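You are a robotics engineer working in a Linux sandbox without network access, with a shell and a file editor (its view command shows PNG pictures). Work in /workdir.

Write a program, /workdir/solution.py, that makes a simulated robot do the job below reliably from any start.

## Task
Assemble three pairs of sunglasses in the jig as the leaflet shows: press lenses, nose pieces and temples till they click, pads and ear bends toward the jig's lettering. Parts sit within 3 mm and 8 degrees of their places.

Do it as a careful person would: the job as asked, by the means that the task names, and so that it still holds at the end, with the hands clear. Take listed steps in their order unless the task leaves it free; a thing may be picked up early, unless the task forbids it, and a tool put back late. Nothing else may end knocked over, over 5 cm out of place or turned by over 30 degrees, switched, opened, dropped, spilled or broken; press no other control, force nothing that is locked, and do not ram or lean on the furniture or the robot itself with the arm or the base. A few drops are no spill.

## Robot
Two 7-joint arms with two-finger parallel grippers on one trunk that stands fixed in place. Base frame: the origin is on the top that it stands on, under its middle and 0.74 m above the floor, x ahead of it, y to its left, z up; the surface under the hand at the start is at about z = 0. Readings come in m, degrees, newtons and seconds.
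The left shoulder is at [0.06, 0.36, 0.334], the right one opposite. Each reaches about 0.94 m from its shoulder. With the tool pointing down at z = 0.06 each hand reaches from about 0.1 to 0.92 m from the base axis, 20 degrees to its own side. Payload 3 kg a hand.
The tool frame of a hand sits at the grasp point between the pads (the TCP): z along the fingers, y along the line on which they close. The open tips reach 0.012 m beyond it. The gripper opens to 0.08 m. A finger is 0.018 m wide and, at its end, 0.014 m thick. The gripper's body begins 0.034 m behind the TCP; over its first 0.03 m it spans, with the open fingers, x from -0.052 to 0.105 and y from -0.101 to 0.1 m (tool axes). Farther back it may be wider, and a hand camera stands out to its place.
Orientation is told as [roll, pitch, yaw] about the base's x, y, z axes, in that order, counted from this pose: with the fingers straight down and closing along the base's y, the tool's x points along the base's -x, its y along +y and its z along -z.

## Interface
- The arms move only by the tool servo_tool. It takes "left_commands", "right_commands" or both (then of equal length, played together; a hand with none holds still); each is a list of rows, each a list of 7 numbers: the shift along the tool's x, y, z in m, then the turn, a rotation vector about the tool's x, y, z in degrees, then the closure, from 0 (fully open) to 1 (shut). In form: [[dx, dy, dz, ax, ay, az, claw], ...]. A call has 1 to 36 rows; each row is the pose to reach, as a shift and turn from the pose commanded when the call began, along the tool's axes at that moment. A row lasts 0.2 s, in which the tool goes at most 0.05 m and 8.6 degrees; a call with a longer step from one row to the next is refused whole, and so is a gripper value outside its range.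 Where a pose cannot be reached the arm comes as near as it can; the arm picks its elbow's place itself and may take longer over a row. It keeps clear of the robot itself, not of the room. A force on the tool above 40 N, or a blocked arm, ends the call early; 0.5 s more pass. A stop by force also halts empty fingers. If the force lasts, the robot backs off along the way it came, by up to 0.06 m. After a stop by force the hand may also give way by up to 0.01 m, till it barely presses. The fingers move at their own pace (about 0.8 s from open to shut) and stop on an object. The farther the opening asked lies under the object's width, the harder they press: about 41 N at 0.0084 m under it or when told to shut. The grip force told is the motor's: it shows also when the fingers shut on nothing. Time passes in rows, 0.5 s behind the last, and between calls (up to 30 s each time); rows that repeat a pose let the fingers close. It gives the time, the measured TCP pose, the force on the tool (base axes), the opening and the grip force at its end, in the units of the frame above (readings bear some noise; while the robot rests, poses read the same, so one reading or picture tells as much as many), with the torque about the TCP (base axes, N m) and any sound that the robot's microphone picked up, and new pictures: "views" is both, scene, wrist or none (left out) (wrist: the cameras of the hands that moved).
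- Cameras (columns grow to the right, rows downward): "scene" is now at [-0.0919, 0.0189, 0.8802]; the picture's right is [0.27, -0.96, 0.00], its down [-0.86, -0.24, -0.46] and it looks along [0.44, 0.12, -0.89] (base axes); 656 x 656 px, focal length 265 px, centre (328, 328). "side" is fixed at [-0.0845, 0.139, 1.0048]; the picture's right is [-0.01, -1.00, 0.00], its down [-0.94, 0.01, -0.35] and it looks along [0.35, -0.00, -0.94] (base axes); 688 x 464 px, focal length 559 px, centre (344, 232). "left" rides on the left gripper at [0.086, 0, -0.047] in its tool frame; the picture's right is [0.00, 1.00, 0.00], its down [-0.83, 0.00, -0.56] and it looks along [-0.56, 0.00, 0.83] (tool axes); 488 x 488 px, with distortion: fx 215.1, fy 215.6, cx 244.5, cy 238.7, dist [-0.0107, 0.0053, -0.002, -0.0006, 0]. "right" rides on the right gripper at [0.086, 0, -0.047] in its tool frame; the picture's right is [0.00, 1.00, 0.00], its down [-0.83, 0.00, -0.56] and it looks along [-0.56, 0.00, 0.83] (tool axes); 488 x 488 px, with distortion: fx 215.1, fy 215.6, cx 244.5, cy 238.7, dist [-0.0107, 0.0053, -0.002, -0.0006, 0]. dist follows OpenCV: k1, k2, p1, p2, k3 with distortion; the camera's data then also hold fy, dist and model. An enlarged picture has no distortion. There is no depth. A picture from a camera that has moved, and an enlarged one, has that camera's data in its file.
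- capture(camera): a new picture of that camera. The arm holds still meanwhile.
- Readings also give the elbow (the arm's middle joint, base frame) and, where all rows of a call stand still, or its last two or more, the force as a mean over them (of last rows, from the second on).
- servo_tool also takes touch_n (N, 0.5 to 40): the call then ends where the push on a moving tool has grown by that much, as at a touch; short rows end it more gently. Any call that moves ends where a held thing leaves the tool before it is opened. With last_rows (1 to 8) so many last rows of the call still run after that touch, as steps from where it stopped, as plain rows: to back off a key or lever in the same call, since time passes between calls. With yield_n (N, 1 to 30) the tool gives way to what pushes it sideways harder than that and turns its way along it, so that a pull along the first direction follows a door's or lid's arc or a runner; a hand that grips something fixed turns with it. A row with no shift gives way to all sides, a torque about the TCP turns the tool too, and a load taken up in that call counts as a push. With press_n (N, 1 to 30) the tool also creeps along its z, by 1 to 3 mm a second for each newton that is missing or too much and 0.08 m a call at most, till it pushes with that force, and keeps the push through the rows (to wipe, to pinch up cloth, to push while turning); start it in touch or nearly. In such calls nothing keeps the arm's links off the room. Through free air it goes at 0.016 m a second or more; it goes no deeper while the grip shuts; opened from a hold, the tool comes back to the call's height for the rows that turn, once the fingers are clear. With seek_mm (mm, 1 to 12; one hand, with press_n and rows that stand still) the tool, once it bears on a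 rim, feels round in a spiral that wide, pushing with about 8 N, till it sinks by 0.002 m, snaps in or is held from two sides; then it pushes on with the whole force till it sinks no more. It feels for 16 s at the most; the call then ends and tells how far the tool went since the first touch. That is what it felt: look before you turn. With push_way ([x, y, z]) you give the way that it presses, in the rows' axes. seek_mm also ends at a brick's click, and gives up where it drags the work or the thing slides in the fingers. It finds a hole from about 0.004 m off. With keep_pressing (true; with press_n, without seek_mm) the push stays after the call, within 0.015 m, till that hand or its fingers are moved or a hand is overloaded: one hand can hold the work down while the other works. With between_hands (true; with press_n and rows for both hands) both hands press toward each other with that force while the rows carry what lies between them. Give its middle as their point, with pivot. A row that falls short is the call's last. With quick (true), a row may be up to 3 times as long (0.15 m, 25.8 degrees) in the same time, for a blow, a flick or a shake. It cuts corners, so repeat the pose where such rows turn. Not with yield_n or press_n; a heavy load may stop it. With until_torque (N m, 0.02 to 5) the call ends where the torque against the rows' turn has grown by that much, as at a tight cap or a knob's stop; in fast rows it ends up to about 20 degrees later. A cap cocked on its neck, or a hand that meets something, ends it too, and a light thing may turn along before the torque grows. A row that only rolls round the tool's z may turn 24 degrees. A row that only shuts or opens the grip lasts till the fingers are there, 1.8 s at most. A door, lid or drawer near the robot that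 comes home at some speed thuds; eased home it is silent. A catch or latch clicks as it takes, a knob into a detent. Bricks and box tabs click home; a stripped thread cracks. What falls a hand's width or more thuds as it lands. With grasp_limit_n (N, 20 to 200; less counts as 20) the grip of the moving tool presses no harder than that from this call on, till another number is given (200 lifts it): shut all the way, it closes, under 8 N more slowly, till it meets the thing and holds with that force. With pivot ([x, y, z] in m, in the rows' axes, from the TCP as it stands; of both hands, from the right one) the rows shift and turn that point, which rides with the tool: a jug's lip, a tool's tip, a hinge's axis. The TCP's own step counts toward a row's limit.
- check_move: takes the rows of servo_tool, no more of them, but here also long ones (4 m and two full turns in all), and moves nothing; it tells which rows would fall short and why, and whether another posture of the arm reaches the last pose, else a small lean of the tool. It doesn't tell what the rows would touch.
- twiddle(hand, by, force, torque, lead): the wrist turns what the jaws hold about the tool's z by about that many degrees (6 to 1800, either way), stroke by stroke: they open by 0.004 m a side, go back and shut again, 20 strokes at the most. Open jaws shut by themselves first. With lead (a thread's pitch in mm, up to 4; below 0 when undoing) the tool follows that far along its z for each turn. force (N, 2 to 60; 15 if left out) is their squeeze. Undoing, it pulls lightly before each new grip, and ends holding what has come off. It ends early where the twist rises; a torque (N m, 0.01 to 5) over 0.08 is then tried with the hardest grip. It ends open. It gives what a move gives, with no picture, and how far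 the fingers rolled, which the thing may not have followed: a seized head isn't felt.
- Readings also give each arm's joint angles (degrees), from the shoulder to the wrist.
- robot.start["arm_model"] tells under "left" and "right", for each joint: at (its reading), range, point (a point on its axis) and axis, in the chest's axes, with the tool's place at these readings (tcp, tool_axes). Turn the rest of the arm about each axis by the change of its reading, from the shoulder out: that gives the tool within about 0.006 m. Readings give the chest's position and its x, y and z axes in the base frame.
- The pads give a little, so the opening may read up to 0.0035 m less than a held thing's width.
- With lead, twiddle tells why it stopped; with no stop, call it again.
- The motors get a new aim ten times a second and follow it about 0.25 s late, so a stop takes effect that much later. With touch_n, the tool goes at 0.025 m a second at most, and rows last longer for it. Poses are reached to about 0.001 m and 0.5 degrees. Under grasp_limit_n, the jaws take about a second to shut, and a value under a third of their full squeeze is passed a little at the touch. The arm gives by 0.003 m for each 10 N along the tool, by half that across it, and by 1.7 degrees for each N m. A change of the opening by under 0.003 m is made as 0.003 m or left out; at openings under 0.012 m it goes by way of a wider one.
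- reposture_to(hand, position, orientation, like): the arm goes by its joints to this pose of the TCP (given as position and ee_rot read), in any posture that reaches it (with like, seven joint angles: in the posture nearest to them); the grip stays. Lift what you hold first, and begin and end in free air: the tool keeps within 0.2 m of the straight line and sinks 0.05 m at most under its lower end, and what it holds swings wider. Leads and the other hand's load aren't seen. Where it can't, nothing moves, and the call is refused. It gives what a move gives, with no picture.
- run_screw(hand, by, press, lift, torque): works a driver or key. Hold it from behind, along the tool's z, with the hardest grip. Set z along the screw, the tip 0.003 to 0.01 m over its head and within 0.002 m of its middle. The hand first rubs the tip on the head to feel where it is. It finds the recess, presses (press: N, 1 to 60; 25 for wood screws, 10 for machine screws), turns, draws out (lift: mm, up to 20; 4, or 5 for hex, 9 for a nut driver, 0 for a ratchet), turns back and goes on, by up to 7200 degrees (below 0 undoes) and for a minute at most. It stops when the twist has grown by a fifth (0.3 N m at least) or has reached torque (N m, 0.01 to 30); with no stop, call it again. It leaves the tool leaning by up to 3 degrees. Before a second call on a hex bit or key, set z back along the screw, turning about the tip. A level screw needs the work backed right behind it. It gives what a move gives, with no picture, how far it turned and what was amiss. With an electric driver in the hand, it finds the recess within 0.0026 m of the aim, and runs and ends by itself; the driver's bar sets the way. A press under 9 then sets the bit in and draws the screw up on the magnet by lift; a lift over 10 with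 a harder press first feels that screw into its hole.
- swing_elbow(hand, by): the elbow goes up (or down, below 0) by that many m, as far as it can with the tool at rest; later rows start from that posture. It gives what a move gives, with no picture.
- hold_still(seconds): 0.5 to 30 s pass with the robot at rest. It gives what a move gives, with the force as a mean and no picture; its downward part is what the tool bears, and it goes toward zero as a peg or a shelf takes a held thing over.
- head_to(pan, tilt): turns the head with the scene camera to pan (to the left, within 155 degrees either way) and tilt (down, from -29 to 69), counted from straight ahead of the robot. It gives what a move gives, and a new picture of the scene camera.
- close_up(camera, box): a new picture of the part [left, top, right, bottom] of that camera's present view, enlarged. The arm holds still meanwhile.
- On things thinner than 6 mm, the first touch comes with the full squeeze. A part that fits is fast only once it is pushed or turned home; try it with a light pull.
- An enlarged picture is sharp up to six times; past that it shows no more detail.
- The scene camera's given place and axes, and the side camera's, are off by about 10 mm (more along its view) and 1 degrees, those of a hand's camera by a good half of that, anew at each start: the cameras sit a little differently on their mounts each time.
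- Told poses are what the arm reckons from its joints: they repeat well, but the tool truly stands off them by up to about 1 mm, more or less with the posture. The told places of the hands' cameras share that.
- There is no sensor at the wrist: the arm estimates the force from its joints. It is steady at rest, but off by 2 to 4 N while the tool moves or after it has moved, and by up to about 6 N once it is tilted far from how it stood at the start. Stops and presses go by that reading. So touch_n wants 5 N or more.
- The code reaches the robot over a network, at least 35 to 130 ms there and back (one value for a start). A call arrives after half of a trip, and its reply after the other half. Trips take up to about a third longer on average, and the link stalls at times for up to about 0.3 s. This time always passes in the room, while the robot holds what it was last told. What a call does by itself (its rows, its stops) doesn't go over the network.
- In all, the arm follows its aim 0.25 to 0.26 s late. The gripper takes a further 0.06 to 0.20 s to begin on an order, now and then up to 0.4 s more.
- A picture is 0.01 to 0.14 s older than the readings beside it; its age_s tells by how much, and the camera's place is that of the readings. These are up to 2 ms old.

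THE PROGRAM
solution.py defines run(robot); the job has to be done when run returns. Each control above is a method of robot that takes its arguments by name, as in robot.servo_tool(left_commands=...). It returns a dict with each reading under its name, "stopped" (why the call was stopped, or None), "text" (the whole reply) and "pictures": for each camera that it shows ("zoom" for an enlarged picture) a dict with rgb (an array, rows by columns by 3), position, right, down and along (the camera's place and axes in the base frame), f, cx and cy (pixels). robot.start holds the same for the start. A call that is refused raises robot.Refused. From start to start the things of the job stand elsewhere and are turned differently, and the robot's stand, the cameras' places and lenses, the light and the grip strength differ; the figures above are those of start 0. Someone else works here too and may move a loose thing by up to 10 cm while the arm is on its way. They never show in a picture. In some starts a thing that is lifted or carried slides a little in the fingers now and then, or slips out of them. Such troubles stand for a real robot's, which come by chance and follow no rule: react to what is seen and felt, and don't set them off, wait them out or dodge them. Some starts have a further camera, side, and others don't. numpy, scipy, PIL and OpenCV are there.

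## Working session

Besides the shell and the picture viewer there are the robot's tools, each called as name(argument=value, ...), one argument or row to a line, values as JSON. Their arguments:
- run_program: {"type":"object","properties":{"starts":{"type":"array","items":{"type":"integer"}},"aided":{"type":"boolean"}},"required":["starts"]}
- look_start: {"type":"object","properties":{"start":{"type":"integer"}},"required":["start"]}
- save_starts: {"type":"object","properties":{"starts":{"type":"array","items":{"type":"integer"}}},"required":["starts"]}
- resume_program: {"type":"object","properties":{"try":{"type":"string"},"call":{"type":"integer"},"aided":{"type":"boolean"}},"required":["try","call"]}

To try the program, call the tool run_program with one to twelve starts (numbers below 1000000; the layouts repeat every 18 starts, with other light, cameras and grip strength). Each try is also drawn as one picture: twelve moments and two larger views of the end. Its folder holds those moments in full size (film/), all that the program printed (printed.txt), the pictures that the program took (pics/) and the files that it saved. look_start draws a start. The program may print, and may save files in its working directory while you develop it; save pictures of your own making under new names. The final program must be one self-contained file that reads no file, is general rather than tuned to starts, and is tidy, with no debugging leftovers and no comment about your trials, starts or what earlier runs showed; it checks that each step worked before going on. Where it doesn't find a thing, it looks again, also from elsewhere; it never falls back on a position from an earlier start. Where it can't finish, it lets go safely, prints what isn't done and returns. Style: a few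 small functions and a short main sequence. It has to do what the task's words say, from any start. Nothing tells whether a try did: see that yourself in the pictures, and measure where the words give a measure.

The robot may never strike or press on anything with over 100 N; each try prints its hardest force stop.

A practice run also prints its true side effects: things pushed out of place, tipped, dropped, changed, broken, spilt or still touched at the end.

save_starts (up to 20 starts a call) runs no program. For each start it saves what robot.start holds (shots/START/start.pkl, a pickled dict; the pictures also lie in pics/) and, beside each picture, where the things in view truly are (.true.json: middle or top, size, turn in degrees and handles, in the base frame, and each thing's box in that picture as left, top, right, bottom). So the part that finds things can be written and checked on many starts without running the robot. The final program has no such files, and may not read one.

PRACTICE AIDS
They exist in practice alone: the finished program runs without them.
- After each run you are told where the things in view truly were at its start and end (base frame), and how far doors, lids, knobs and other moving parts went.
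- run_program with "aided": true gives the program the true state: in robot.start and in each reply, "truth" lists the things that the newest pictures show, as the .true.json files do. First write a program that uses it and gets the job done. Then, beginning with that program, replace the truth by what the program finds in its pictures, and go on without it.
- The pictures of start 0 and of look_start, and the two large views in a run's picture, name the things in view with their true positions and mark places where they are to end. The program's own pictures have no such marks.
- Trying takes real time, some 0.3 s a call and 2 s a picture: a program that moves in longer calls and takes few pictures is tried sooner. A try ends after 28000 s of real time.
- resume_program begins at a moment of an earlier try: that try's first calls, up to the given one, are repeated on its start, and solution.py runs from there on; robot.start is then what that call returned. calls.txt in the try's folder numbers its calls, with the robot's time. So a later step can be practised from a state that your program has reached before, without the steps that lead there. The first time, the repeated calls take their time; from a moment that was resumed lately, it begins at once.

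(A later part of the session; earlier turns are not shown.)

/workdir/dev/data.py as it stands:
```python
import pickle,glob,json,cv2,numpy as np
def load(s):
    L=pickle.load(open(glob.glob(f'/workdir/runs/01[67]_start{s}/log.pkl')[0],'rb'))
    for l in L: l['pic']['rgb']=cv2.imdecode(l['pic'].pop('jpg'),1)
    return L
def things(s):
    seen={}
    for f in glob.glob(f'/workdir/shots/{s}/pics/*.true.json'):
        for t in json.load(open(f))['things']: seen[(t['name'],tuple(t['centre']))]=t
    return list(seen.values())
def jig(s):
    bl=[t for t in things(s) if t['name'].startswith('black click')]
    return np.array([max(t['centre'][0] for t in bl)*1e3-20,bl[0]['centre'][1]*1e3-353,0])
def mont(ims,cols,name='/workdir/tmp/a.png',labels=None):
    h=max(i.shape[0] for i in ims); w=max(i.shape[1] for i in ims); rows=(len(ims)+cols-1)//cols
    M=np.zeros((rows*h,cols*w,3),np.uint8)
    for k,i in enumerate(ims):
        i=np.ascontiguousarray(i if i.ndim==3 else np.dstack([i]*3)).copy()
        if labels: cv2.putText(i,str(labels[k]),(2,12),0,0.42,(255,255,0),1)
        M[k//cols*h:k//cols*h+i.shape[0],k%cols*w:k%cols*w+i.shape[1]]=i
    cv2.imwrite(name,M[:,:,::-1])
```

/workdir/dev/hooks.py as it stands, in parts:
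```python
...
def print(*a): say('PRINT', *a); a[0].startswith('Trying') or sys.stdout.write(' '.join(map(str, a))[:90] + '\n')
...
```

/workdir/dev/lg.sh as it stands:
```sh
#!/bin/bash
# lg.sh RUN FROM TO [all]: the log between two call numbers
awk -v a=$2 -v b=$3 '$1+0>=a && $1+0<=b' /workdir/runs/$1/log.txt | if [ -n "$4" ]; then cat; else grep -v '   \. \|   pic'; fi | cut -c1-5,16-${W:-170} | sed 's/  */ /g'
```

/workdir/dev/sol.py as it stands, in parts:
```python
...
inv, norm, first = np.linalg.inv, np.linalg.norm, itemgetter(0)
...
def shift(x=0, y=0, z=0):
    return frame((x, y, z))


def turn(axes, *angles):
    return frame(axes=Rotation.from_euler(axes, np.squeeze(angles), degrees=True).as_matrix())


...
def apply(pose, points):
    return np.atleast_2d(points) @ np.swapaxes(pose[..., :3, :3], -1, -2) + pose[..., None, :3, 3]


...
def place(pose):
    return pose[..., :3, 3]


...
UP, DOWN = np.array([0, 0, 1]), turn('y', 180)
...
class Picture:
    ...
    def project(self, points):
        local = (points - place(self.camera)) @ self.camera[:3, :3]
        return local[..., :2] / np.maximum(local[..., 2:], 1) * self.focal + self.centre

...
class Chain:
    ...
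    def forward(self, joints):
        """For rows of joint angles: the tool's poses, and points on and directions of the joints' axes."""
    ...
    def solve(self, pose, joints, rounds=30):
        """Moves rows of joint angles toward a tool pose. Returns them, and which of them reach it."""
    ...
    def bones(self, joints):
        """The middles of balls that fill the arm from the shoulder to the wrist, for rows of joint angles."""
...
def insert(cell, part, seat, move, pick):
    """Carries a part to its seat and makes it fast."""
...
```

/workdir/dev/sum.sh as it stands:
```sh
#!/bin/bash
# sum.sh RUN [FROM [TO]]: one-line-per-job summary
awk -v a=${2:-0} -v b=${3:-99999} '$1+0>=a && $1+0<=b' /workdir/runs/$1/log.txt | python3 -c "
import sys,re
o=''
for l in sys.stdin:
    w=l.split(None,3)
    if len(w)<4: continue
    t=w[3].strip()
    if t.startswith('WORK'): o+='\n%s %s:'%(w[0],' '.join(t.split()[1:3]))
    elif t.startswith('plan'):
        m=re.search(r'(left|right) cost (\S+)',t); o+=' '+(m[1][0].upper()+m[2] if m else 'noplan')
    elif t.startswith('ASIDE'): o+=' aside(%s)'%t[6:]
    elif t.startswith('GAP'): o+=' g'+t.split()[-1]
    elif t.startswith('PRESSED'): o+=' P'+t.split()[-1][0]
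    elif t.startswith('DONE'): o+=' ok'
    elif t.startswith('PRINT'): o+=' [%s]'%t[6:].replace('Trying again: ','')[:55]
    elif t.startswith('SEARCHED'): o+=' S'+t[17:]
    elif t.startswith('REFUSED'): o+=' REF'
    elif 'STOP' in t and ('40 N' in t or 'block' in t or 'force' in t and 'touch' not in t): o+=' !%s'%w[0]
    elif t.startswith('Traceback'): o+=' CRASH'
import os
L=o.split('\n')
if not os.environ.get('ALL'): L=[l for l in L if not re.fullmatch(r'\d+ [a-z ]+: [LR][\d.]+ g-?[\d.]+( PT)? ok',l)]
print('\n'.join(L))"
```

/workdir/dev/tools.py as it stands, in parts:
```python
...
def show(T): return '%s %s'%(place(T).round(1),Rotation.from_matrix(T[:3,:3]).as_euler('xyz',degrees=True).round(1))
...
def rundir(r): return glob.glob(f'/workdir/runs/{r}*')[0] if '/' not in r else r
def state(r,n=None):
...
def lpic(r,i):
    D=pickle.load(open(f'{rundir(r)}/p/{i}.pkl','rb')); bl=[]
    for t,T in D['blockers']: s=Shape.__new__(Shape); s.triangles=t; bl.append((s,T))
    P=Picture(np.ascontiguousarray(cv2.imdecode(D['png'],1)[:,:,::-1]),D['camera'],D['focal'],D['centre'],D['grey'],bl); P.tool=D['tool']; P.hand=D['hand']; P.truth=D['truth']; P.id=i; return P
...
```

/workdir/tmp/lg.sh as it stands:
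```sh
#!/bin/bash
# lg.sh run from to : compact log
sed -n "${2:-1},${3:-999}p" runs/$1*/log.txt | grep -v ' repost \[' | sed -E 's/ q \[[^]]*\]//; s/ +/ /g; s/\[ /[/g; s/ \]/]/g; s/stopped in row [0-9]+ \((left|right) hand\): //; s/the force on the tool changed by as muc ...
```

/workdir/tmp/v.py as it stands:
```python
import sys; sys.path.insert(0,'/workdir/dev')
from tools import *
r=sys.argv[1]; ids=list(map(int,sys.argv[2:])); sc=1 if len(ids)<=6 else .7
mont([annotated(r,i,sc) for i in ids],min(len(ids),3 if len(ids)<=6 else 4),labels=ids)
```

```bash
cd /workdir && dev/sum.sh 033_start37 | cut -c1-260 | head -50; grep -n -m1 -B12 'hardest press' runs/033_start37/log.txt | cut -c1-260 | sed 's/  */ /g'; grep -l 'hardest press' runs/03*/log.txt
```

```text
 S[]
131 cream front: L3.8 !151 [a cream front slipped out of the fingers.] S[]
163 cream front: noplan aside(cream front) noplan aside(NUDGE) [a cream front cannot be moved from where it lies.]
172 cream front: L3.0 [the left arm found no way.] g-0.6
250 red front: R0.0 [a red front slipped out of the fingers.] S[]
330 cream temple: R0.2 [DROP cream temple] [a cream temple slipped out of the fingers.] REF S['cream temple']
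498 red temple: R0.2 REF [DROP red temple] [a red temple slipped out of the fingers.] S['cream temple', 'red temple']
653 black temple: R0.2 [DROP black temple] [a black temple slipped out of the fingers.] S['cream temple', 'red temple']
820 black temple: L4.2 aside(RELAY) g-0.9 ok
873 cream temple: S['cream temple', 'red temple'] [a cream temple was not found.]
982 cream temple: S['red temple'] noplan aside(cream temple) noplan aside(NUDGE)
1112 cream temple: [a cream temple is no longer where it was.] S['cream temple', 'red temple']
1235 red temple: REF S['cream temple', 'red temple'] [a red temple was not found.]
1346 red temple: REF S['cream temple', 'red temple'] [a red temple was not found.]
1453 red temple: S['cream temple', 'red temple'] [a red temple was not found.]
1568 cream temple: REF S['cream temple', 'red temple'] [a cream temple was not found.]
1698 cream temple: S['cream temple', 'red temple'] [a cream temple was not found.]
1802 cream temple: REF REF S['cream temple', 'red temple'] [a cream temple was not found.]
1921 red temple: S['cream temple', 'red temple'] [a red temple was not found.]
2028 red temple: S['cream temple', 'red temple'] [a red temple was not found.]
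2135 red temple: S['cream temple', 'red temple'] [a red temple was not found.]
2243 cream temple: S['cream temple', 'red temple'] [a cream temple was not found.]
2362 cream temple: S['cream temple', 'red temple'] [a cream temple was not found.]
2468 cream temple: REF S['cream temple', 'red temple'] [a cream temple was not found.]
2576 red temple: S['cream temple', 'red temple'] [a red temple was not found.]
2684 red temple: S['cream temple', 'red temple'] [a red temple was not found.]
2794 red temple: REF REF S['cream temple', 'red temple'] [a red temple was not found.]
2909 cream temple: S['cream temple', 'red temple'] [a cream temple was not found.]
3018 cream temple: S['cream temple', 'red temple'] [a cream temple was not found.]
3135 cream temple: S['cream temple', 'red temple'] [a cream temple was not found.]
3242 red temple: S['cream temple', 'red temple'] [a red temple was not found.]
3367 red temple: S['cream temple', 'red temple'] [a red temple was not found.]
3474 red temple: S['cream temple', 'red temple'] [a red temple was not found.]
3586 cream temple: S['cream temple', 'red temple'] [a cream temple was not found.]
3695 cream temple: S['cream temple', 'red temple'] [a cream temple was not found.]
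3804 cream temple: S['cream temple', 'red temple'] [a cream temple was not found.]
3953 red temple: S['cream temple', 'red temple'] [a red temple was not found.]
4062 red temple: S['cream temple', 'red temple'] [a red temple was not found.]
4171 red temple: S['cream temple', 'red temple'] [a red temple was not found.] [Stopped: gave up on a cream temple.] [Not done: cream temple of the cream pair, red temple of]
209- 140 293 111 . repos r [ 350.2 -360. 699.8] [0 0 0] F [1 0 3] w80.1 q[ 0 -31 0 92 0 119 0] 
210- 141 316 133 . repos l [481.5 409.7 618.3] [ 36 -17 3] F [0 0 1] w80.1 q[ -4 -29 10 114 -33 85 14] 
211- 142 318 133 . repos l [564.7 339.7 505. ] [ 66 -19 -34] F [ 0 -1 0] w80.1 q[ -7 -27 20 136 -67 51 29] 
212- 143 320 133 . repos l [543.8 492.4 276. ] [ 50 6 -43] F [0 0 1] w80.1 q[-25 -11 12 147 -88 28 18] 
213- 144 321 133 . repos l [369.8 512. 86.8] [ 17 6 -60] F [-1 1 1] w80.1 q[ -44 5 6 158 -108 4 8] 
214- 145 324 133 . repos l [235.1 448.1 124.9] [ 10 -6 -90] F [0 0 1] w80.1 q[ -54 -6 1 168 -146 -21 5] 
215- 146 325 133 . repos l [238.8 442.6 63.9] [ 4 -10 -95] F [-1 0 1] w80.1 q[ -52 12 2 162 -144 -14 0] 
216- 147 326 133 . servo l [238.7 442.7 63.9] [ 4 -10 -95] F [-1 0 1] w24.0 
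217- 148 326 133 pic 48 l
218- 148 326 134 fit cream front [48] [-139.5 354.8 3. ][-0.3 -4.4 -3.7] d [-0.4 -0.1 -0.1 -0.7 -0.5 0.2] sup 0.50
219- 149 328 134 . servo l [237.4 442.8 63.7] [ 5 -10 -95] F [-1 0 1] w24.0 
220- 150 330 134 . servo l {'touch_n': 8} [237.6 442.7 41.2] [ 5 -10 -95] F [-1 0 1] w24.0 
221: 151 333 134 . servo l {'touch_n': 6} [237.6 442.4 24.2] [ 5 -10 -95] F [0 0 1] w24.0 the left forearm leant on something, up to 45 N | hardest press of base, trunk or arm so far: 45 N STOP 16 (left hand): the arm was blocked (forearm on something
runs/030_start37/log.txt
runs/033_start37/log.txt
```

```bash
cd /workdir && for d in runs/02[4-9]_* runs/03*; do [ -f $d/log.txt ] && { n=$(grep -c 'DONE' $d/log.txt); s=$(grep 'slipped\|DROP' $d/log.txt | awk '{ if ($0 ~ /DROP/) {skip=1; next}; if (skip) {skip=0; next}; printf "%s:%s ", $1, $(NF-5) }'); echo "${d#runs/} done $n $s"; }; done | column -c 200 | cut -c1-220
```

```text
bash: column: command not found
```

```bash
cd /workdir && cat > tmp/w2.py <<'E'
import sys; sys.path.insert(0,'/workdir/tmp')
from why import *
c=state('033_start37',131)
a=c.arms[0]; q=a.chain.solve(shift(237.6,442.4,24.2)@turn('xyz',5,-10,-95)@DOWN,np.array([[-52,12,2,162,-144,-14,0.]]))[0]
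print(q,show(c.jig))
room=c.room(a); B=a.chain.bones(q)[0]
d,i=room.tall.query(B)
for b,dd,ii in zip(B,d,i): print(b.round(),round(dd),room.tall.data[ii].round())
t,p,w=a.chain.forward(q); print(p[0].round()); print(w[0])
E
python tmp/w2.py; grep -A12 'SURROUNDINGS\b' src/20_shapes.py | head -40; tail -30 runs/033_start37/printed.txt | cut -c1-200; ls runs/033_start37/film
```

```text
[[ -74.25   22.     16.54  163.16 -131.51   -3.69  -21.66]] [365.4  20.5   0.9] [ 0.   0.  -0.1]
[127. 341. 334.] 235 [263. 390. 149.]
[ 60. 360. 334.] 271 [ 66. 631. 329.]
[ -7. 379. 334.] 252 [ -8. 631. 329.]
[ 71. 398. 432.] 233 [ 66. 631. 434.]
[ 81. 436. 529.] 195 [ 81. 631. 523.]
[ 92. 474. 627.] 157 [ 95. 631. 628.]
[181. 510. 603.] 121 [184. 631. 598.]
[ 88. 566. 591.] 65 [ 81. 631. 598.]
[135. 538. 597.] 93 [140. 631. 598.]
[150. 544. 501.] 87 [155. 631. 493.]
[166. 550. 404.] 81 [169. 631. 404.]
[182. 556. 307.] 75 [184. 631. 314.]
[198. 562. 210.] 68 [199. 631. 210.]
[113. 535. 306.] 96 [110. 631. 299.]
[129. 541. 209.] 90 [125. 631. 210.]
[223. 480. 227.] 122 [265. 396. 149.]
[231. 461. 122.] 77 [263. 396. 148.]
[[ 60. 360. 334.]
 [ 60. 360. 334.]
 [ 92. 474. 627.]
 [135. 538. 597.]
 [198. 562. 210.]
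 [198. 562. 210.]
 [231. 461. 122.]]
[[ 0.    0.   -1.  ]
 [-0.96  0.27  0.  ]
 [-0.1  -0.36 -0.93]
 [-0.85  0.51 -0.11]
 [-0.05  0.12  0.99]
 [ 0.96  0.3   0.01]
 [-0.07  0.18  0.98]]
SURROUNDINGS = Shape(box(-140, 130, -700, -445, 0, 8), box(-115, 115, -700, -465, 0, 170),
                     box(130, 370, -900, -500, 0, 275), box(365, 366, -900, 610, 0, 1000),
                     box(-700, 365, 610, 611, 0, 1000))

Stopped: gave up on a cream temple.
Not done: cream temple of the cream pair, red temple of the red pair
00_0s.png
01_99s.png
02_279s.png
03_757s.png
04_1155s.png
05_1755s.png
06_2803s.png
07_3447s.png
08_4240s.png
09_5213s.png
10_6408s.png
11_7754s.png
```

```bash
cd /workdir && for d in runs/02[4-9]_* runs/03*; do [ -f $d/log.txt ] && { n=$(grep -c 'DONE' $d/log.txt); s=$(grep 'slipped\|DROP' $d/log.txt | awk '{ if ($0 ~ /DROP/) {skip=1; next}; if (skip) {skip=0; next}; printf "%s ", $(NF-5) }'); echo -n "${d#runs/} $n $s| "; }; done | sed 's/_start/_/g'; echo; sed -n '149,153p' runs/033_start37/calls.txt | cut -c1-300; grep -m1 'forearm leant' runs/033_start37/log.txt | cut -c90-500; ls runs/033_start37 | head -20
```

```text
024_18 8 lens | 024_19 18 | 024_20 11 | 024_21 18 | 024_22 18 | 024_23 0 | 024_24 7 | 024_25 0 | 024_28 8 | 024_29 0 | 024_34 0 | 024_35 11 | 025_12 18 | 025_14 7 | 025_23 8 | 025_24 18 front | 025_25 18 front | 025_26 3 | 025_27 7 | 025_29 4 front lens Gone(part, lens | 025_31 6 front front | 025_33 8 lens Gone(part, lens | 025_34 8 | 025_35 18 | 030_36 6 | 030_37 2 front | 030_38 6 | 030_39 9 | 030_40 8 front front lens | 030_41 8 | 030_42 7 | 030_43 18 front | 030_44 5 | 030_45 3 | 030_47 17 temple temple | 030_52 18 lens | 033_36 9 front | 033_37 7 front front | 033_38 9 | 033_39 2 front | 033_40 8 | 033_41 18 | 033_42 8 lens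 lens lens lens lens | 033_44 3 | 033_45 3 | 033_47 11 | 033_49 17 front | 033_55 18 front front | 
149 327.6 s servo_tool
150 329.5 s servo_tool
151 333.4 s servo_tool
152 335.0 s servo_tool
153 336.8 s servo_tool
24.0  the left forearm leant on something, up to 45 N | hardest press of base, trunk or arm so far: 45 N STOP 16 (left hand): the arm was blocked (forearm on something outside); the commanded pose is now the measured one
calls.txt
film
film.png
fits.pkl
log.txt
p
pics
printed.txt
s
sight.pkl
solution.py
start.pkl
```

```bash
cd /workdir && cat > tmp/w2.py <<'E'
import sys; sys.path.insert(0,'/workdir/tmp')
from why import *
c=state('033_start37',131)
a=c.arms[0]; q=np.array([[-52,12,2,162,-144,-14,0.]])
room=c.room(a)
for z in (0,-20,-40):
    T=a.chain.forward(np.array([[-52,12,2,162,-144,-14,0.]]))[0][0]
    q=a.chain.solve(shift(z=z)@T,q)[0]; print(q,place(a.chain.forward(q)[0][0]))
B=a.chain.bones(q)[0]
d,i=room.tall.query(B)
for b,dd,ii in zip(B,d,i): print(b.round(),round(dd),room.tall.data[ii].round())
t,p,w=a.chain.forward(q); print(p[0].round()); print(w[0])
E
python tmp/w2.py; grep -B3 -A1 -m1 'hardest press' runs/030_start37/log.txt | cut -c1-260 | sed 's/  */ /g'; W=220 dev/lg.sh 033_start37 151 175 all | grep -v 'pic\|sight' | sed 's/hardest.*//' | head -40
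```

```text
[[ -52.   12.    2.  162. -144.  -14.    0.]] [237.23 444.42  63.2 ]
[[ -58.73   16.42    5.94  162.35 -137.49   -9.71   -9.79]] [237.28 444.52  43.32]
[[ -68.1    21.55   12.82  162.01 -134.38   -4.58  -16.01]] [237.36 444.49  23.32]
[125. 334. 334.] 238 [263. 390. 149.]
[ 60. 360. 334.] 271 [ 66. 631. 329.]
[ -5. 386. 334.] 245 [ -8. 631. 329.]
[ 74. 396. 432.] 235 [ 81. 631. 434.]
[ 89. 432. 530.] 199 [ 95. 631. 523.]
[103. 468. 628.] 163 [110. 631. 628.]
[194. 500. 603.] 131 [199. 631. 598.]
[103. 561. 594.] 71 [ 95. 631. 598.]
[148. 530. 598.] 101 [155. 631. 598.]
[163. 539. 502.] 92 [169. 631. 508.]
[179. 547. 405.] 84 [184. 631. 404.]
[194. 556. 308.] 76 [199. 631. 314.]
[209. 564. 212.] 67 [214. 631. 210.]
[123. 541. 307.] 90 [125. 631. 314.]
[138. 549. 210.] 81 [140. 631. 210.]
[226. 479. 227.] 120 [265. 396. 149.]
[232. 461. 122.] 77 [263. 396. 148.]
[[ 60. 360. 334.]
 [ 60. 360. 334.]
 [103. 468. 628.]
 [148. 530. 598.]
 [209. 564. 212.]
 [209. 564. 212.]
 [232. 461. 122.]]
[[ 0.    0.   -1.  ]
 [-0.93  0.37  0.  ]
 [-0.14 -0.34 -0.93]
 [-0.83  0.56 -0.08]
 [-0.04  0.09  1.  ]
 [ 0.98  0.2   0.02]
 [-0.05  0.17  0.98]]
 180 362 113 . servo l {'touch_n': 6} [237.3 441.5 23.7] [-9 10 85] F [-2 0 0] w24.0 
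 181 364 113 . servo l {'grasp_limit_n': 22} [237.3 441.6 23.6] [-9 10 85] F [-2 0 0] w12.4 
 182 365 113 . servo l [236.8 441.8 63.6] [-9 10 85] F [-2 0 0] w12.4 
 183 373 119 . repos l [197.3 524.8 101.6] [-1 -8 93] F [-3 -1 -1] w12.4 q[-101 -2 64 163 162 -13 -106] the left forearm leant on something, up to 68 N | hardest press of base, trunk or arm so far: 49 N | stopped (left hand): the arm was blocked;
 183 373 119 PRINT Trying again: the left arm was stopped on its way.
 151 . servo l {'touch_n': 6} [237.6 442.4 24.2] [ 5 -10 -95] F [0 0 1] w24.0 the left forearm leant on something, up to 45 N | 
 152 . servo l {'grasp_limit_n': 22} [237.7 442.3 24.1] [ 5 -10 -95] F [0 0 1] w12.2 
 153 . servo l [238.1 441.9 63.5] [ 5 -10 -95] F [-2 0 0] w0.0 
 153 PRINT Trying again: a cream front slipped out of the fingers.
 154 . servo l [237.7 441.4 83.5] [ 5 -10 -95] F [-1 0 -1] w0.0 
 155 . repos l [234.4 448.2 124.7] [ 10 -7 -90] F [-2 0 -2] w0.0 q[ -49 -6 -4 168 -147 -21 5] 
 156 . repos l [369.5 512.2 85.7] [ 17 6 -60] F [-1 0 -1] w0.0 q[ -39 6 0 158 -108 3 8] 
 157 . repos l [389.4 508.7 242.6] [ 36 5 -72] F [0 2 0] w0.0 q[ -42 -21 3 158 -131 -13 21] 
 158 . repos l [322. 495.3 362. ] [ 43 14 -80] F [ 0 -1 0] w0.0 q[ -39 -48 -2 157 -158 -29 38] 
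 159 . repos l [449.2 508.7 430.7] [ 67 1 -59] F [ 1 1 -1] w0.0 q[ -28 -42 -3 155 -119 1 27] 
 160 . repos l [470.2 562.8 432.2] [ 62 -10 -29] F [0 1 0] w0.0 q[-22 -36 -1 153 -81 30 17] 
 161 . repos l [412.6 545.8 342.2] [36 3 -1] F [ 0 -1 0] w0.0 q[-15 -30 0 152 -43 59 6] 
 162 . repos l [320.6 402. 280.2] [ 0 34 0] F [0 0 0] w0.0 q[ -6 -25 0 150 -4 88 -5] 
 163 SEARCHED missing []
 163 WORK cream front cream (-72, 0, 13)
 164 . repos l [314. 306. 138.] [ 0 34 -45] F [-1 0 1] w0.0 q[ 19 -8 1 160 -16 60 -13] 
 166 . repos l [449.7 318.8 408.7] [ 6 17 -17] F [0 0 2] w0.0 q[ 9 -20 1 126 -8 90 -6] 
 167 . repos l [349.7 360.3 700. ] [0 0 0] F [-1 0 0] w0.0 q[ 1 -31 0 92 0 119 1] 
 168 . repos r [ 526.9 -137.7 617.8] [3 4 2] F [0 0 0] w80.1 q[ 20 1 4 74 4 107 22] 
 169 . repos r [514. 168. 431.9] [ 4 10 3] F [-1 1 1] w80.1 q[45 33 2 57 9 95 44] 
 170 . repos r [292.5 385.5 175. ] [ 0 17 0] F [ 0 -2 1] w80.1 q[66 65 7 39 10 82 67] 
 171 plan cream front None
 171 ASIDE cream front
 171 plan cream front None
 171 ASIDE NUDGE
 171 PRINT Trying again: a cream front cannot be moved from where it lies.
 172 . servo r [292.6 385.3 194.9] [ 0 17 0] F [0 0 1] w80.1 
 172 WORK cream front cream (-72, 0, 13)
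 173 . repos r [278.8 377.6 180.1] [ 4 28 -16] F [0 0 1] w80.1 q[64 51 5 66 27 65 72] 
 174 . repos r [308.1 306.5 160.2] [ 0 34 -45] F [-2 1 2] w80.1 q[63 36 2 96 46 46 77] 
 175 . repos r [308.4 306.6 155. ] [ 0 34 -45] F [-3 0 0] w80.1 q[63 37 2 95 46 45 77] 
```

```bash
cd /workdir && cat > tmp/tr.py <<'E'
import sys; sys.path.insert(0,'/workdir/dev')
from tools import *
r=sys.argv[1]; key=sys.argv[2]; c=state(r,None); last={}
ids=sorted(int(f.split('/')[-1][:-4]) for f in glob.glob(rundir(r)+'/p/*.pkl'))
for i in ids:
    if int(sys.argv[3])<=i<=int(sys.argv[4]):
        T=pickle.load(open(f'{rundir(r)}/p/{i}.pkl','rb'))['truth'] or []
        for t in T:
            if key in t['name']:
                p=(np.array(t['centre'])*1e3-place(c.jig)).round(); k=(t['name'],tuple((p/6).round()))
                if k not in last: last[k]=1; print(i,t['name'][:34],p,t.get('turned',t.get('turn')),t['tilt'])
E
grep -m1 -n 'DROP cream' runs/033_start37/log.txt; grep 'pic' runs/033_start37/log.txt | awk '$1>=345 && $1<=360' | head -2; python tmp/tr.py 033_start37 click 85 330 | head -40;  W=200 dev/lg.sh 033_start37 345 500 | sed 's/hardest.*//' | head -30
```

```text
481: 341   763  294 PRINT DROP cream temple
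 346   770  294    pic 83 r
 351   779  294    pic 84 l
85 black click-in temple [ 20. 353.  77.] None 3
85 black click-in temple [-20. 353.  77.] None 3
85 red click-in temple [-60. 353.  77.] None 3
85 red click-in temple [-100.  353.   77.] None 3
85 cream click-in temple [100. 353.  77.] None 3
122 cream click-in temple [-77. -66. 136.] None 0
125 cream click-in temple [-79. -67.  90.] None 0
126 red click-in temple [-96. 387.   6.] None 81
165 red click-in temple [ -4. -66. 135.] None 0
168 red click-in temple [ -6. -66.  90.] None 0
169 black click-in temple [ 45. 283.   7.] None 90
212 black click-in temple [ 66. -66. 137.] None 0
215 black click-in temple [ 66. -66.  90.] None 0
218 black click-in temple [ 65.  -1. 454.] None 49
220 black click-in temple [ 65.  67. 137.] None 0
223 black click-in temple [65. 67. 90.] None 0
 351 fit cream temple [83, 84] [-99.8 334.5 12.3][ 0.6 -3.3 -89.5] d [ 0.5 0.2 -0.2 0.6 -0.3 0.5] sup 0.41
 351 fit cream temple [83, 84] [-60.2 334.7 12.3][ 0.2 -3.3 -89.4] d [ 0.2 -0.2 -0.3 0.2 -0.3 0.6] sup 0.38
 351 fit cream temple [83, 84] [-20.9 334.9 12.7][ -0. -3.4 -89.9] d [ 0.1 -0.9 0.2 -0. -0.4 0.1] sup 0.61
 351 fit cream temple [83, 84] [ 19.6 335.3 12.3][ 0.3 -3.2 -90.7] d [-0.3 -0.4 -0.2 0.2 -0.2 -0.7] sup 0.59
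 351 fit cream temple [83, 84] [ 60.7 335.2 12.4][ -2.5 -4.4 -90.4] d [-0.2 0.7 -0.1 -2.5 -1.4 -0.4] sup 0.04
 351 fit cream temple [83, 84] [ 98.8 335.1 12.7][ 0.1 -2.8 -90.8] d [-0.1 -1.2 0.2 0.1 0.2 -0.8] sup 0.49
 351 RACK [('nos', 0.47), ('nos', 0.47), ('blu', 0.81), ('blu', 0.78), ('gre', 0.73), ('gre', 0.59), ('bro', 0.86), ('bro', 0.83), ('nos', 0.48), ('bla', 0.44), ('cre', 0.52), ('red', 0.49)
 361 sight cream temple [88] 0.12 0.09 0.07 0.06 0.05 0.05 0.04 0.02 [-58.5 65.5 0.5][ 88.1 -10.3 7. ] TRUE d[-163.8 -353.9 -76.9] tilt 3
 368 sight cream temple [89, 90] 0.10 0.10 0.09 0.08 0.08 0.07 0.07 0.05 0.04 0.03 [-60.3 -64.2 14.3][-91.6 -0.1 -8.7] TRUE d[-163.6 -349.6 -64.7] tilt 3
 371 sight cream temple [91] 0.12 0.10 0.06 0.05 0.05 0.05 0.04 0.04 [ 19.4 131.1 1.4][ 89.6 1.9 -178.4] TRUE d[ -68. -155.3 -74.7] tilt 3
 392 sight cream temple [99] 0.17 0.12 0.07 0.06 0.03 0.03 0.02 [114.1 320.3 14. ][ 91. -9.4 -88.7] TRUE d[-51. -20.5 -66.5] tilt 3
 397 sight cream temple [100, 101] 0.05 0.04 0.04 0.03 [ 95.6 348. 2.4][-90.2 -0.8 79.8] TRUE d[-70.6 -6.4 -75.2] tilt 3
 460 REFUSED reposture_to it found no way there; nothing moved {'position': array([-0.1, -0.4, 0.9]), 'like': array([ 55.3, -87.3, 12.6, 98.9, -21.6, 75.3, -127.2])}
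 465 sight cream temple [120] 0.10 0.08 0.06 0.06 0.06 0.05 0.05 0.04 [-438.1 -294. 35.5][ 95.7 -56.5 94.1] TRUE d[-472.7 -643.3 -56.7] tilt 3
 465 SEARCHED missing ['cream temple']
 465 WORK cream temple cream (-64, -66.5, 25.4)
 465 plan cream temple left cost 0.5 open 22 pick [ 98.7 348.7 125.1][ 0.1 -2.8 -90.8]
 474 fit cream temple [121] [ 99.7 335.7 12.4][ 0.1 -2.9 -89.7] d [-0.6 0.9 -0.3 0. -0.1 1.2] sup 0.26
 479 put [-72.5 -66.5 143.8][ 0. -0. -0.] goal [-64. -66.5 25.4][ 0. 0. -0.]
 483 fit JIG [122] [-0.3 -0. 0.3][-0. -0.1 -0.1] d [-0.3 -0. 0.3 -0. -0.1 -0.1] sup 0.35
 488 fit JIG [123] [-0.5 -0.8 0.6][0.1 0.1 0.2] d [-0.5 -0.8 0.6 0.1 0.1 0.2] sup 0.64
 489 fit cream temple [124, 123] [-62.8 -65.2 71.1][ 0.2 -0.7 0.2] d [ 1.4 1.2 0.5 0.2 -0.7 0.2] sup 0.46
 489 fit cream temple [124, 123] [-62.8 -65.2 71.2][-0. -0.9 1.8] d [ 1.4 1.2 0.5 -0. -0.9 1.8] sup 0.38
 489 HOLD cream temple [ 0.1 -0.8 0.3 0.2 0.7 0.2]
 492 GAP cream temple 0.1
 498 DONE cream temple [-64. -66.5 25.4][ 0. 0. -0.]
 498 WORK red temple red (8, -66.5, 25.4)
 498 plan red temple right cost 0.2 open 22 pick [-101. 344.1 118.7][-0.6 -6.7 90.6]
```

```bash
cd /workdir && W=200 dev/lg.sh 033_start37 500 653 | sed 's/hardest.*//' | grep 'sight\|PRINT' | head -20; W=200 dev/lg.sh 033_start37 982 1125 | sed 's/hardest.*//' | grep 'sight\|PRINT\|ASIDE' | tail -14; cat > tmp/w3.py <<'E'
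import sys; sys.path.insert(0,'/workdir/dev')
from tools import *
r=sys.argv[1]; c=state(r,None); X=apply(c.jig,np.array([float(v) for v in sys.argv[2].split(',')]))[0]; out=[]
for i in range(int(sys.argv[3]),int(sys.argv[4])):
    P=lpic(r,i); u=P.project(X[None])[0]; h=P.image.shape[0]
    if (u>h*.15).all() and (u<h*.85).all() and apply(inv(P.camera),X)[0,2]>0: out.append(i)
print(out)
E
python tmp/w3.py 033_start37 -96,387,6 125 215
```

```text
 511 PRINT DROP red temple
 513 PRINT Trying again: a red temple slipped out of the fingers.
 526 sight cream temple [129] 0.10 0.08 0.06 0.06 0.05 0.04 0.04 0.04 [-86.1 249.5 18.7][ -89.3 -3.6 -178.7] TRUE d[ 8.9 251.6 -71.4] tilt 0
 548 sight cream temple [137] 0.14 0.12 0.10 0.08 0.07 0.07 0.06 0.06 [-116.6 153.8 10. ][91.3 0.3 60.4] TRUE d[ 13.4 177. -81.4] tilt 0
 555 sight cream temple [138, 139] 0.08 0.07 0.07 0.07 0.07 0.06 0.06 0.05 0.05 0.04 [-117.8 154.1 21.4][91.5 1. 62. ] TRUE d[ 13.4 178.7 -70.1] tilt 0
 559 sight cream temple [140, 141] 0.09 0.08 0.07 0.07 0.06 0.06 0.05 0.04 0.03 0.03 [-123. 158.6 24.6][90. 0.6 61.2] TRUE d[ 7.7 182.5 -65.3] tilt 0
 584 sight cream temple [150] 0.10 0.08 0.05 0.05 0.04 0.04 [-65. 65.1 10.6][90.4 1. 7.5] TRUE d[ 9.3 65.7 -79.7] tilt 0
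 606 sight cream temple [159] 0.11 0.05 0.05 0.03 0.03 0.03 0.03 0.03 [ -98.9 -318.3 10.3][89.1 -3.8 88.4] TRUE d[ 45.3 -266.3 -79.6] tilt 0
1017 sight cream temple [271] 0.13 0.09 0.06 0.06 0.05 0.04 0.04 0.03 [-5.8 91.3 13.5][-88.6 -3.4 56.9] TRUE d[ 11.2 183.3 -75.8] tilt 0
1022 sight cream temple [272, 273] 0.21 0.09 0.09 0.08 0.08 0.07 0.07 0.07 0.07 0.06 [-4.8 87.4 13.2][-56.2 -76.4 23.6] TRUE d[ 17.4 189.6 -81.6] tilt 0
1024 sight red temple [274] 0.11 0.04 0.02 0.02 [86.9 71. 16.7][-89.1 -0. 97.7] TRUE d[ 30.1 115. -72.3] tilt 0
1034 sight red temple [279] 0.14 0.12 0.09 0.09 0.06 0.05 0.03 0.03 [-103.3 454.4 7. ][89.1 1.3 4.5] TRUE d[-14.7 1.4 2.3] tilt 81
1038 sight red temple [280, 281] 0.08 0.08 0.07 0.07 0.07 0.06 0.06 0.05 0.04 0.04 [-106.3 456.1 -2.7][86.6 2.7 6.5] TRUE d[-15.2 2.9 -4.3] tilt 81
1042 sight red temple [282, 283] 0.07 0.07 0.07 0.06 0.05 0.05 0.04 0.04 0.04 0.03 [-101.8 448.3 13. ][ -84.5 8. -174.2] TRUE d[14.6 -1.9 15.1] tilt 81
1105 sight cream temple [299, 300] 0.37 0.37 0.09 0.07 0.07 0.07 0.06 0.05 0.05 0.04 [-2.7 85.6 13.9][-50.2 -75.8 17.6] TRUE d[ 19.5 188. -79.1] tilt 0
1105 ASIDE cream temple
1105 ASIDE NUDGE
1124 sight cream temple [301, 302] 0.05 0.04 0.04 0.04 0.02 0.02 0.02 0.02 [-165.1 166.8 22.9][95.7 40.9 73.8] TRUE d[-26.7 202.1 -63.1] tilt 0
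1124 PRINT Trying again: a cream temple is no longer where it was.
[125, 126, 127, 128, 130, 132, 164, 168, 169, 170, 179, 185, 186]
```

```bash
cd /workdir && python tmp/v.py 033_start37 128 130 132 279 272 299
```

```text
(no output)
```

View /workdir/tmp/a.png

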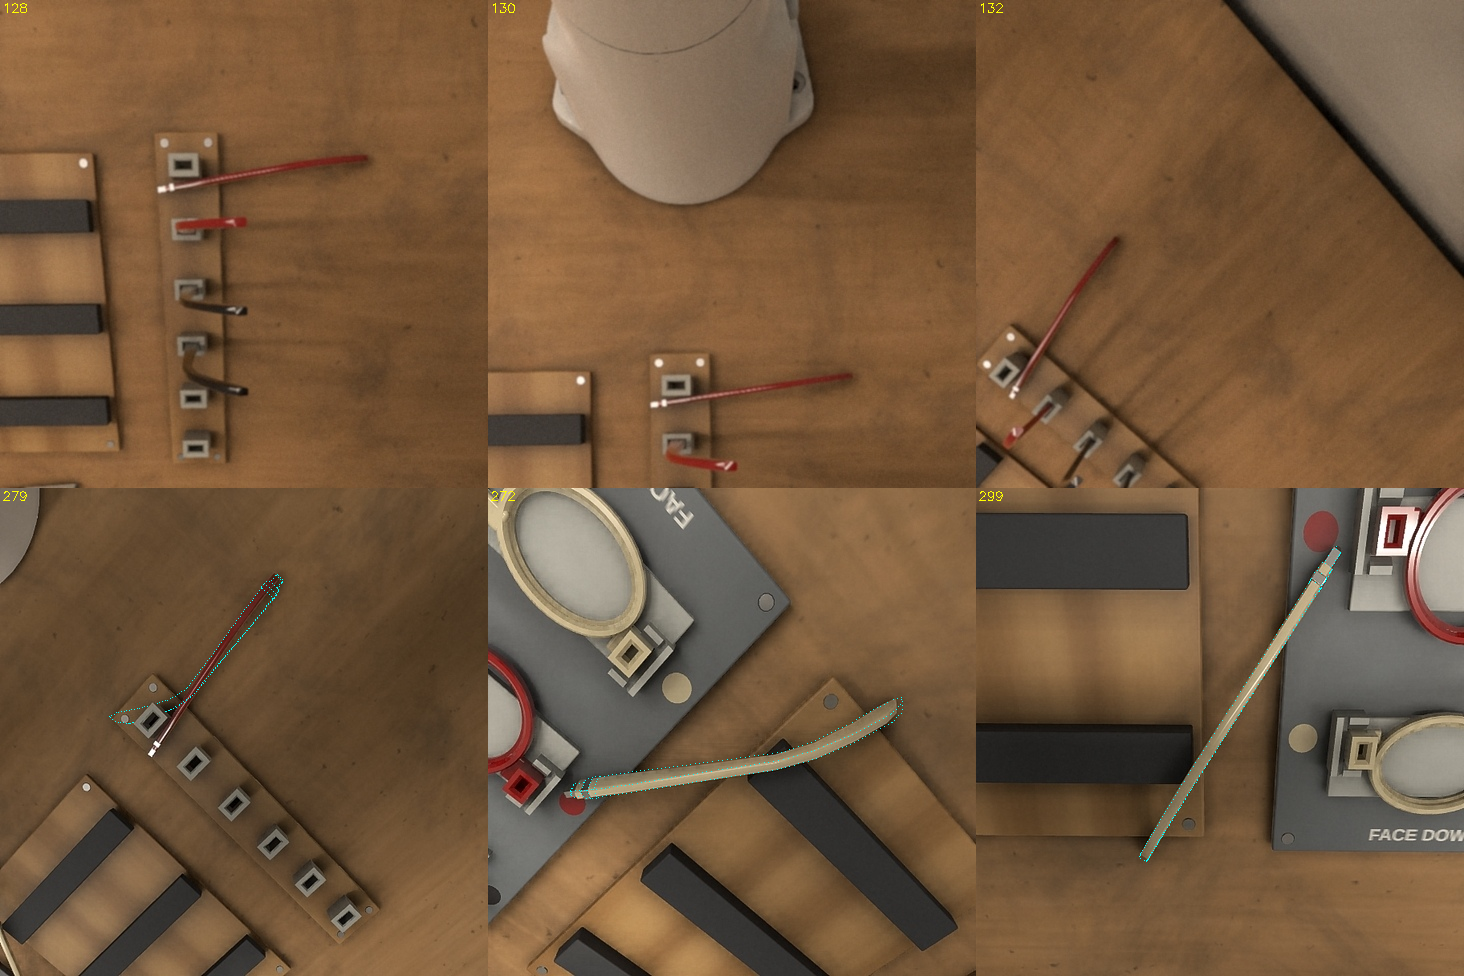

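```bash
cd /workdir && dev/sum.sh 033_start39 | cut -c1-200 | head; W=190 dev/lg.sh 033_start39 141 175 all | grep -v 'pic' | cut -c1-170 | head -44; echo; W=190 dev/lg.sh 033_start39 228 245 all | grep -v 'pic' | cut -c1-170 | head -24
```

```text
 S[]
141 cream front: R0.2 REF REF [the fingers missed a cream front.]
169 cream front: R2.5 g4.7 g5.9 g-0.4 ok
212 black front: R0.0 [a black front slipped out of the fingers.] S['black front']
330 black front: S['black front'] [a black front was not found.]
416 black front: S['black front'] [a black front was not found.]
500 black front: S['black front'] [a black front was not found.]
584 black front: S['black front'] [a black front was not found.]
668 black front: S['black front'] [a black front was not found.]
752 black front: S['black front'] [a black front was not found.]
 141 sight red front [45, 46] 0.43 0.43 0.43 0.42 0.42 0.42 0.35 0.31 0.31 0.29 [-0.2 0.1 11.8][0. 0.9 0.2] TRUE d[ 0.2 0.4 -0.5] tilt 0
 141 DONE red front [ 0. 0. 13.][0. 0. 0.]
 141 WORK cream front cream (-72, 0, 13)
 142 . repos l [256.9 126.1 147.9] [ 0 34 -45] F [ 1 -2 0] w79.8 q[ 47 -1 2 149 2 66 2] 
 144 . repos l [429.4 188. 421.3] [ -1 17 -23] F [-2 0 -1] w79.8 q[ 24 -16 0 121 1 92 1] 
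 145 . repos l [349.8 360.7 700.6] [0 0 0] F [1 0 1] w79.8 q[ 0 -31 0 92 0 119 0] 
 146 . repos r [ 474.9 -135.2 527.9] [ 5 -5 35] F [ 1 1 -1] w0.0 q[ 25 -18 1 111 6 83 -9] 
 147 . repos r [376. 75.5 318.8] [ 6 -11 63] F [ 0 0 -1] w0.0 q[ 49 -5 3 130 11 46 -19] 
 148 . repos r [171.8 114.9 137.7] [ 0 -15 90] F [ 0 1 -2] w0.0 q[ 73 8 5 149 14 9 -26] 
 149 sight cream front [47, 48] 0.35 0.34 0.34 0.34 0.33 0.33 0.29 0.28 0.28 0.27 [-189. 284.5 0.7][ 0.8 -1.4 -164.7] TRUE d[-0.6 0.9 1.5] tilt 0
 150 . repos r [169.4 167.4 96.5] [ 8 -1 53] F [-2 1 0] w0.0 q[ 66 21 12 132 7 24 17] 
 151 REFUSED reposture_to it found no way there; nothing moved {'position': array([0.2, 0.2, 0.1]), 'like': array([ 60.4, 34.4, 16.2, 115.5, 0.4, 37.8, 58.8])}
 152 . servo r [173.2 193.1 70.8] [ 4 8 30] F [ 0 -1 -1] w0.0 right hand out of reach, approached as far as the arm can: row 21 (row 21: the arm would meet the robot's bo
 153 . repos r [266.5 115.4 128.8] [ 5 1 80] F [ 0 -2 0] w0.0 q[ 59 15 7 132 5 34 -19] 
 154 . repos r [328. 17.4 172.2] [ 1 -2 130] F [-1 0 0] w0.0 q[ 47 2 8 144 3 36 -79] 
 155 . repos r [354.5 -85.9 199.7] [ 0 0 -180] F [1 1 0] w0.0 q[ 43 -12 0 154 0 38 -138] 
 156 . repos r [333.5 20.8 167.3] [ 3 0 126] F [1 0 0] w0.0 q[ 45 4 9 141 0 38 -72] 
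 157 . repos r [272.4 123.1 116.8] [ 4 4 72] F [-1 -1 -1] w0.0 q[ 53 19 12 128 0 38 -6] 
 158 REFUSED reposture_to it found no way there; nothing moved {'position': array([0.2, 0.2, 0.1]), 'like': array([ 60.4, 34.4, 16.2, 115.5, 0.4, 37.8, 58.8])}
 159 . servo r [179. 204.2 56. ] [-1 11 16] F [ 0 0 -1] w0.0 
 160 . servo r [179. 204.1 56. ] [-1 11 16] F [ 0 0 -1] w51.7 
 161 fit cream front [49] [-188.2 283.6 0.2][ 0.5 -0.4 -165.2] d [-0.6 1.1 -0.4 -0.4 1. -0.5] sup 0.63
 162 . servo r [178. 205.1 56.2] [ 0 10 15] F [ 1 0 -1] w51.7 
 163 . servo r {'touch_n': 8} [177.7 204.7 51.4] [-1 10 15] F [ 1 0 -2] w51.7 right hand out of reach, approached as far as the arm can: row 2 (row 2: the arm would meet 
 164 . servo r {'touch_n': 6} [177.8 204.1 15.2] [ 0 11 15] F [ 0 -1 0] w51.7 
 165 . servo r {'grasp_limit_n': 22} [177.3 204.3 17.1] [ 0 11 15] F [-1 0 4] w18.6 
 166 . servo r [177.4 204.4 17.6] [ 0 11 15] F [ 0 -1 0] w18.6 
 167 . servo r [177.4 204.3 17.5] [ 0 11 15] F [ 0 -1 -1] w51.7 
 168 . servo r [178. 203.7 52.9] [ 0 11 15] F [-1 0 -1] w51.7 
 168 PRINT Trying again: the fingers missed a cream front.
 169 . servo r [177.3 204.1 72.8] [ 0 11 15] F [-1 1 0] w51.7 
 169 WORK cream front cream (-72, 0, 13)
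 170 . repos r [171.5 165.4 85.1] [-2 6 54] F [-1 0 0] w51.7 q[ 56 26 22 124 -14 39 33] 
 171 . repos r [170.8 152.5 156.4] [ 0 0 90] F [ 0 -2 1] w51.7 q[ 76 12 2 132 -1 36 -12] 
 173 . repos r [199.5 177.5 157.3] [ 0 0 135] F [ 0 0 -1] w51.7 q[ 76 16 -1 126 0 38 -60] 
 174 . repos r [229.9 199.3 156. ] [ 0 0 -180] F [ 1 1 -2] w51.7 q[ 70 20 3 120 -2 40 -106] 
 175 sight cream front [50, 51] 0.40 0.40 0.39 0.39 0.39 0.39 0.27 0.27 0.27 0.26 [-185.3 284.9 -0.1][ -0.2 -0.2 -165.1] TRUE d[1.1 0.2 0.6] tilt 0

 228 . repos r [205.4 45.1 320.7] [ 0 17 45] F [ 0 2 -1] w18.4 q[ 65 -10 3 129 7 76 20] 
 230 . repos r [279.2 131.2 334.9] [ 0 17 46] F [-1 -2 0] w18.4 q[ 62 8 2 106 6 83 17] 
 231 . repos r [355.8 195.1 319.9] [ 0 17 45] F [0 1 0] w18.4 q[60 26 1 82 4 88 15] 
 233 . repos r [228.6 152.1 320.1] [ 0 17 0] F [ 0 1 -1] w18.4 q[ 65 3 2 116 16 68 60] 
 235 . repos r [ 378.4 -148.3 320.7] [ 0 17 0] F [-2 1 -1] w18.4 q[ 30 -19 0 139 9 76 26] 
 237 . repos r [ 204.9 -105. 320.5] [ 0 17 45] F [-1 0 1] w18.4 q[ 57 -35 1 151 4 80 11] 
 239 . repos r [344.9 -9.1 357.8] [ 0 17 46] F [ 0 -1 0] w18.4 q[ 49 -7 1 120 2 83 4] 
 240 . repos r [505. 44.4 320.6] [ 0 17 45] F [-1 -1 -1] w18.4 q[44 21 -2 90 0 86 -3] 
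 242 . repos r [323.1 57.1 323.7] [ 7 5 113] F [0 1 0] w18.4 q[ 48 -4 9 123 1 70 -55] 
 243 . repos r [165.3 -11.1 276.3] [ 0 0 180] F [2 0 0] w18.4 q[ 72 -28 1 156 1 53 -107] 
 245 . repos r [311.9 97. 328.5] [ 0 0 -180] F [ 0 -1 0] w18.4 q[ 67 -4 -5 124 0 60 -119] 
```

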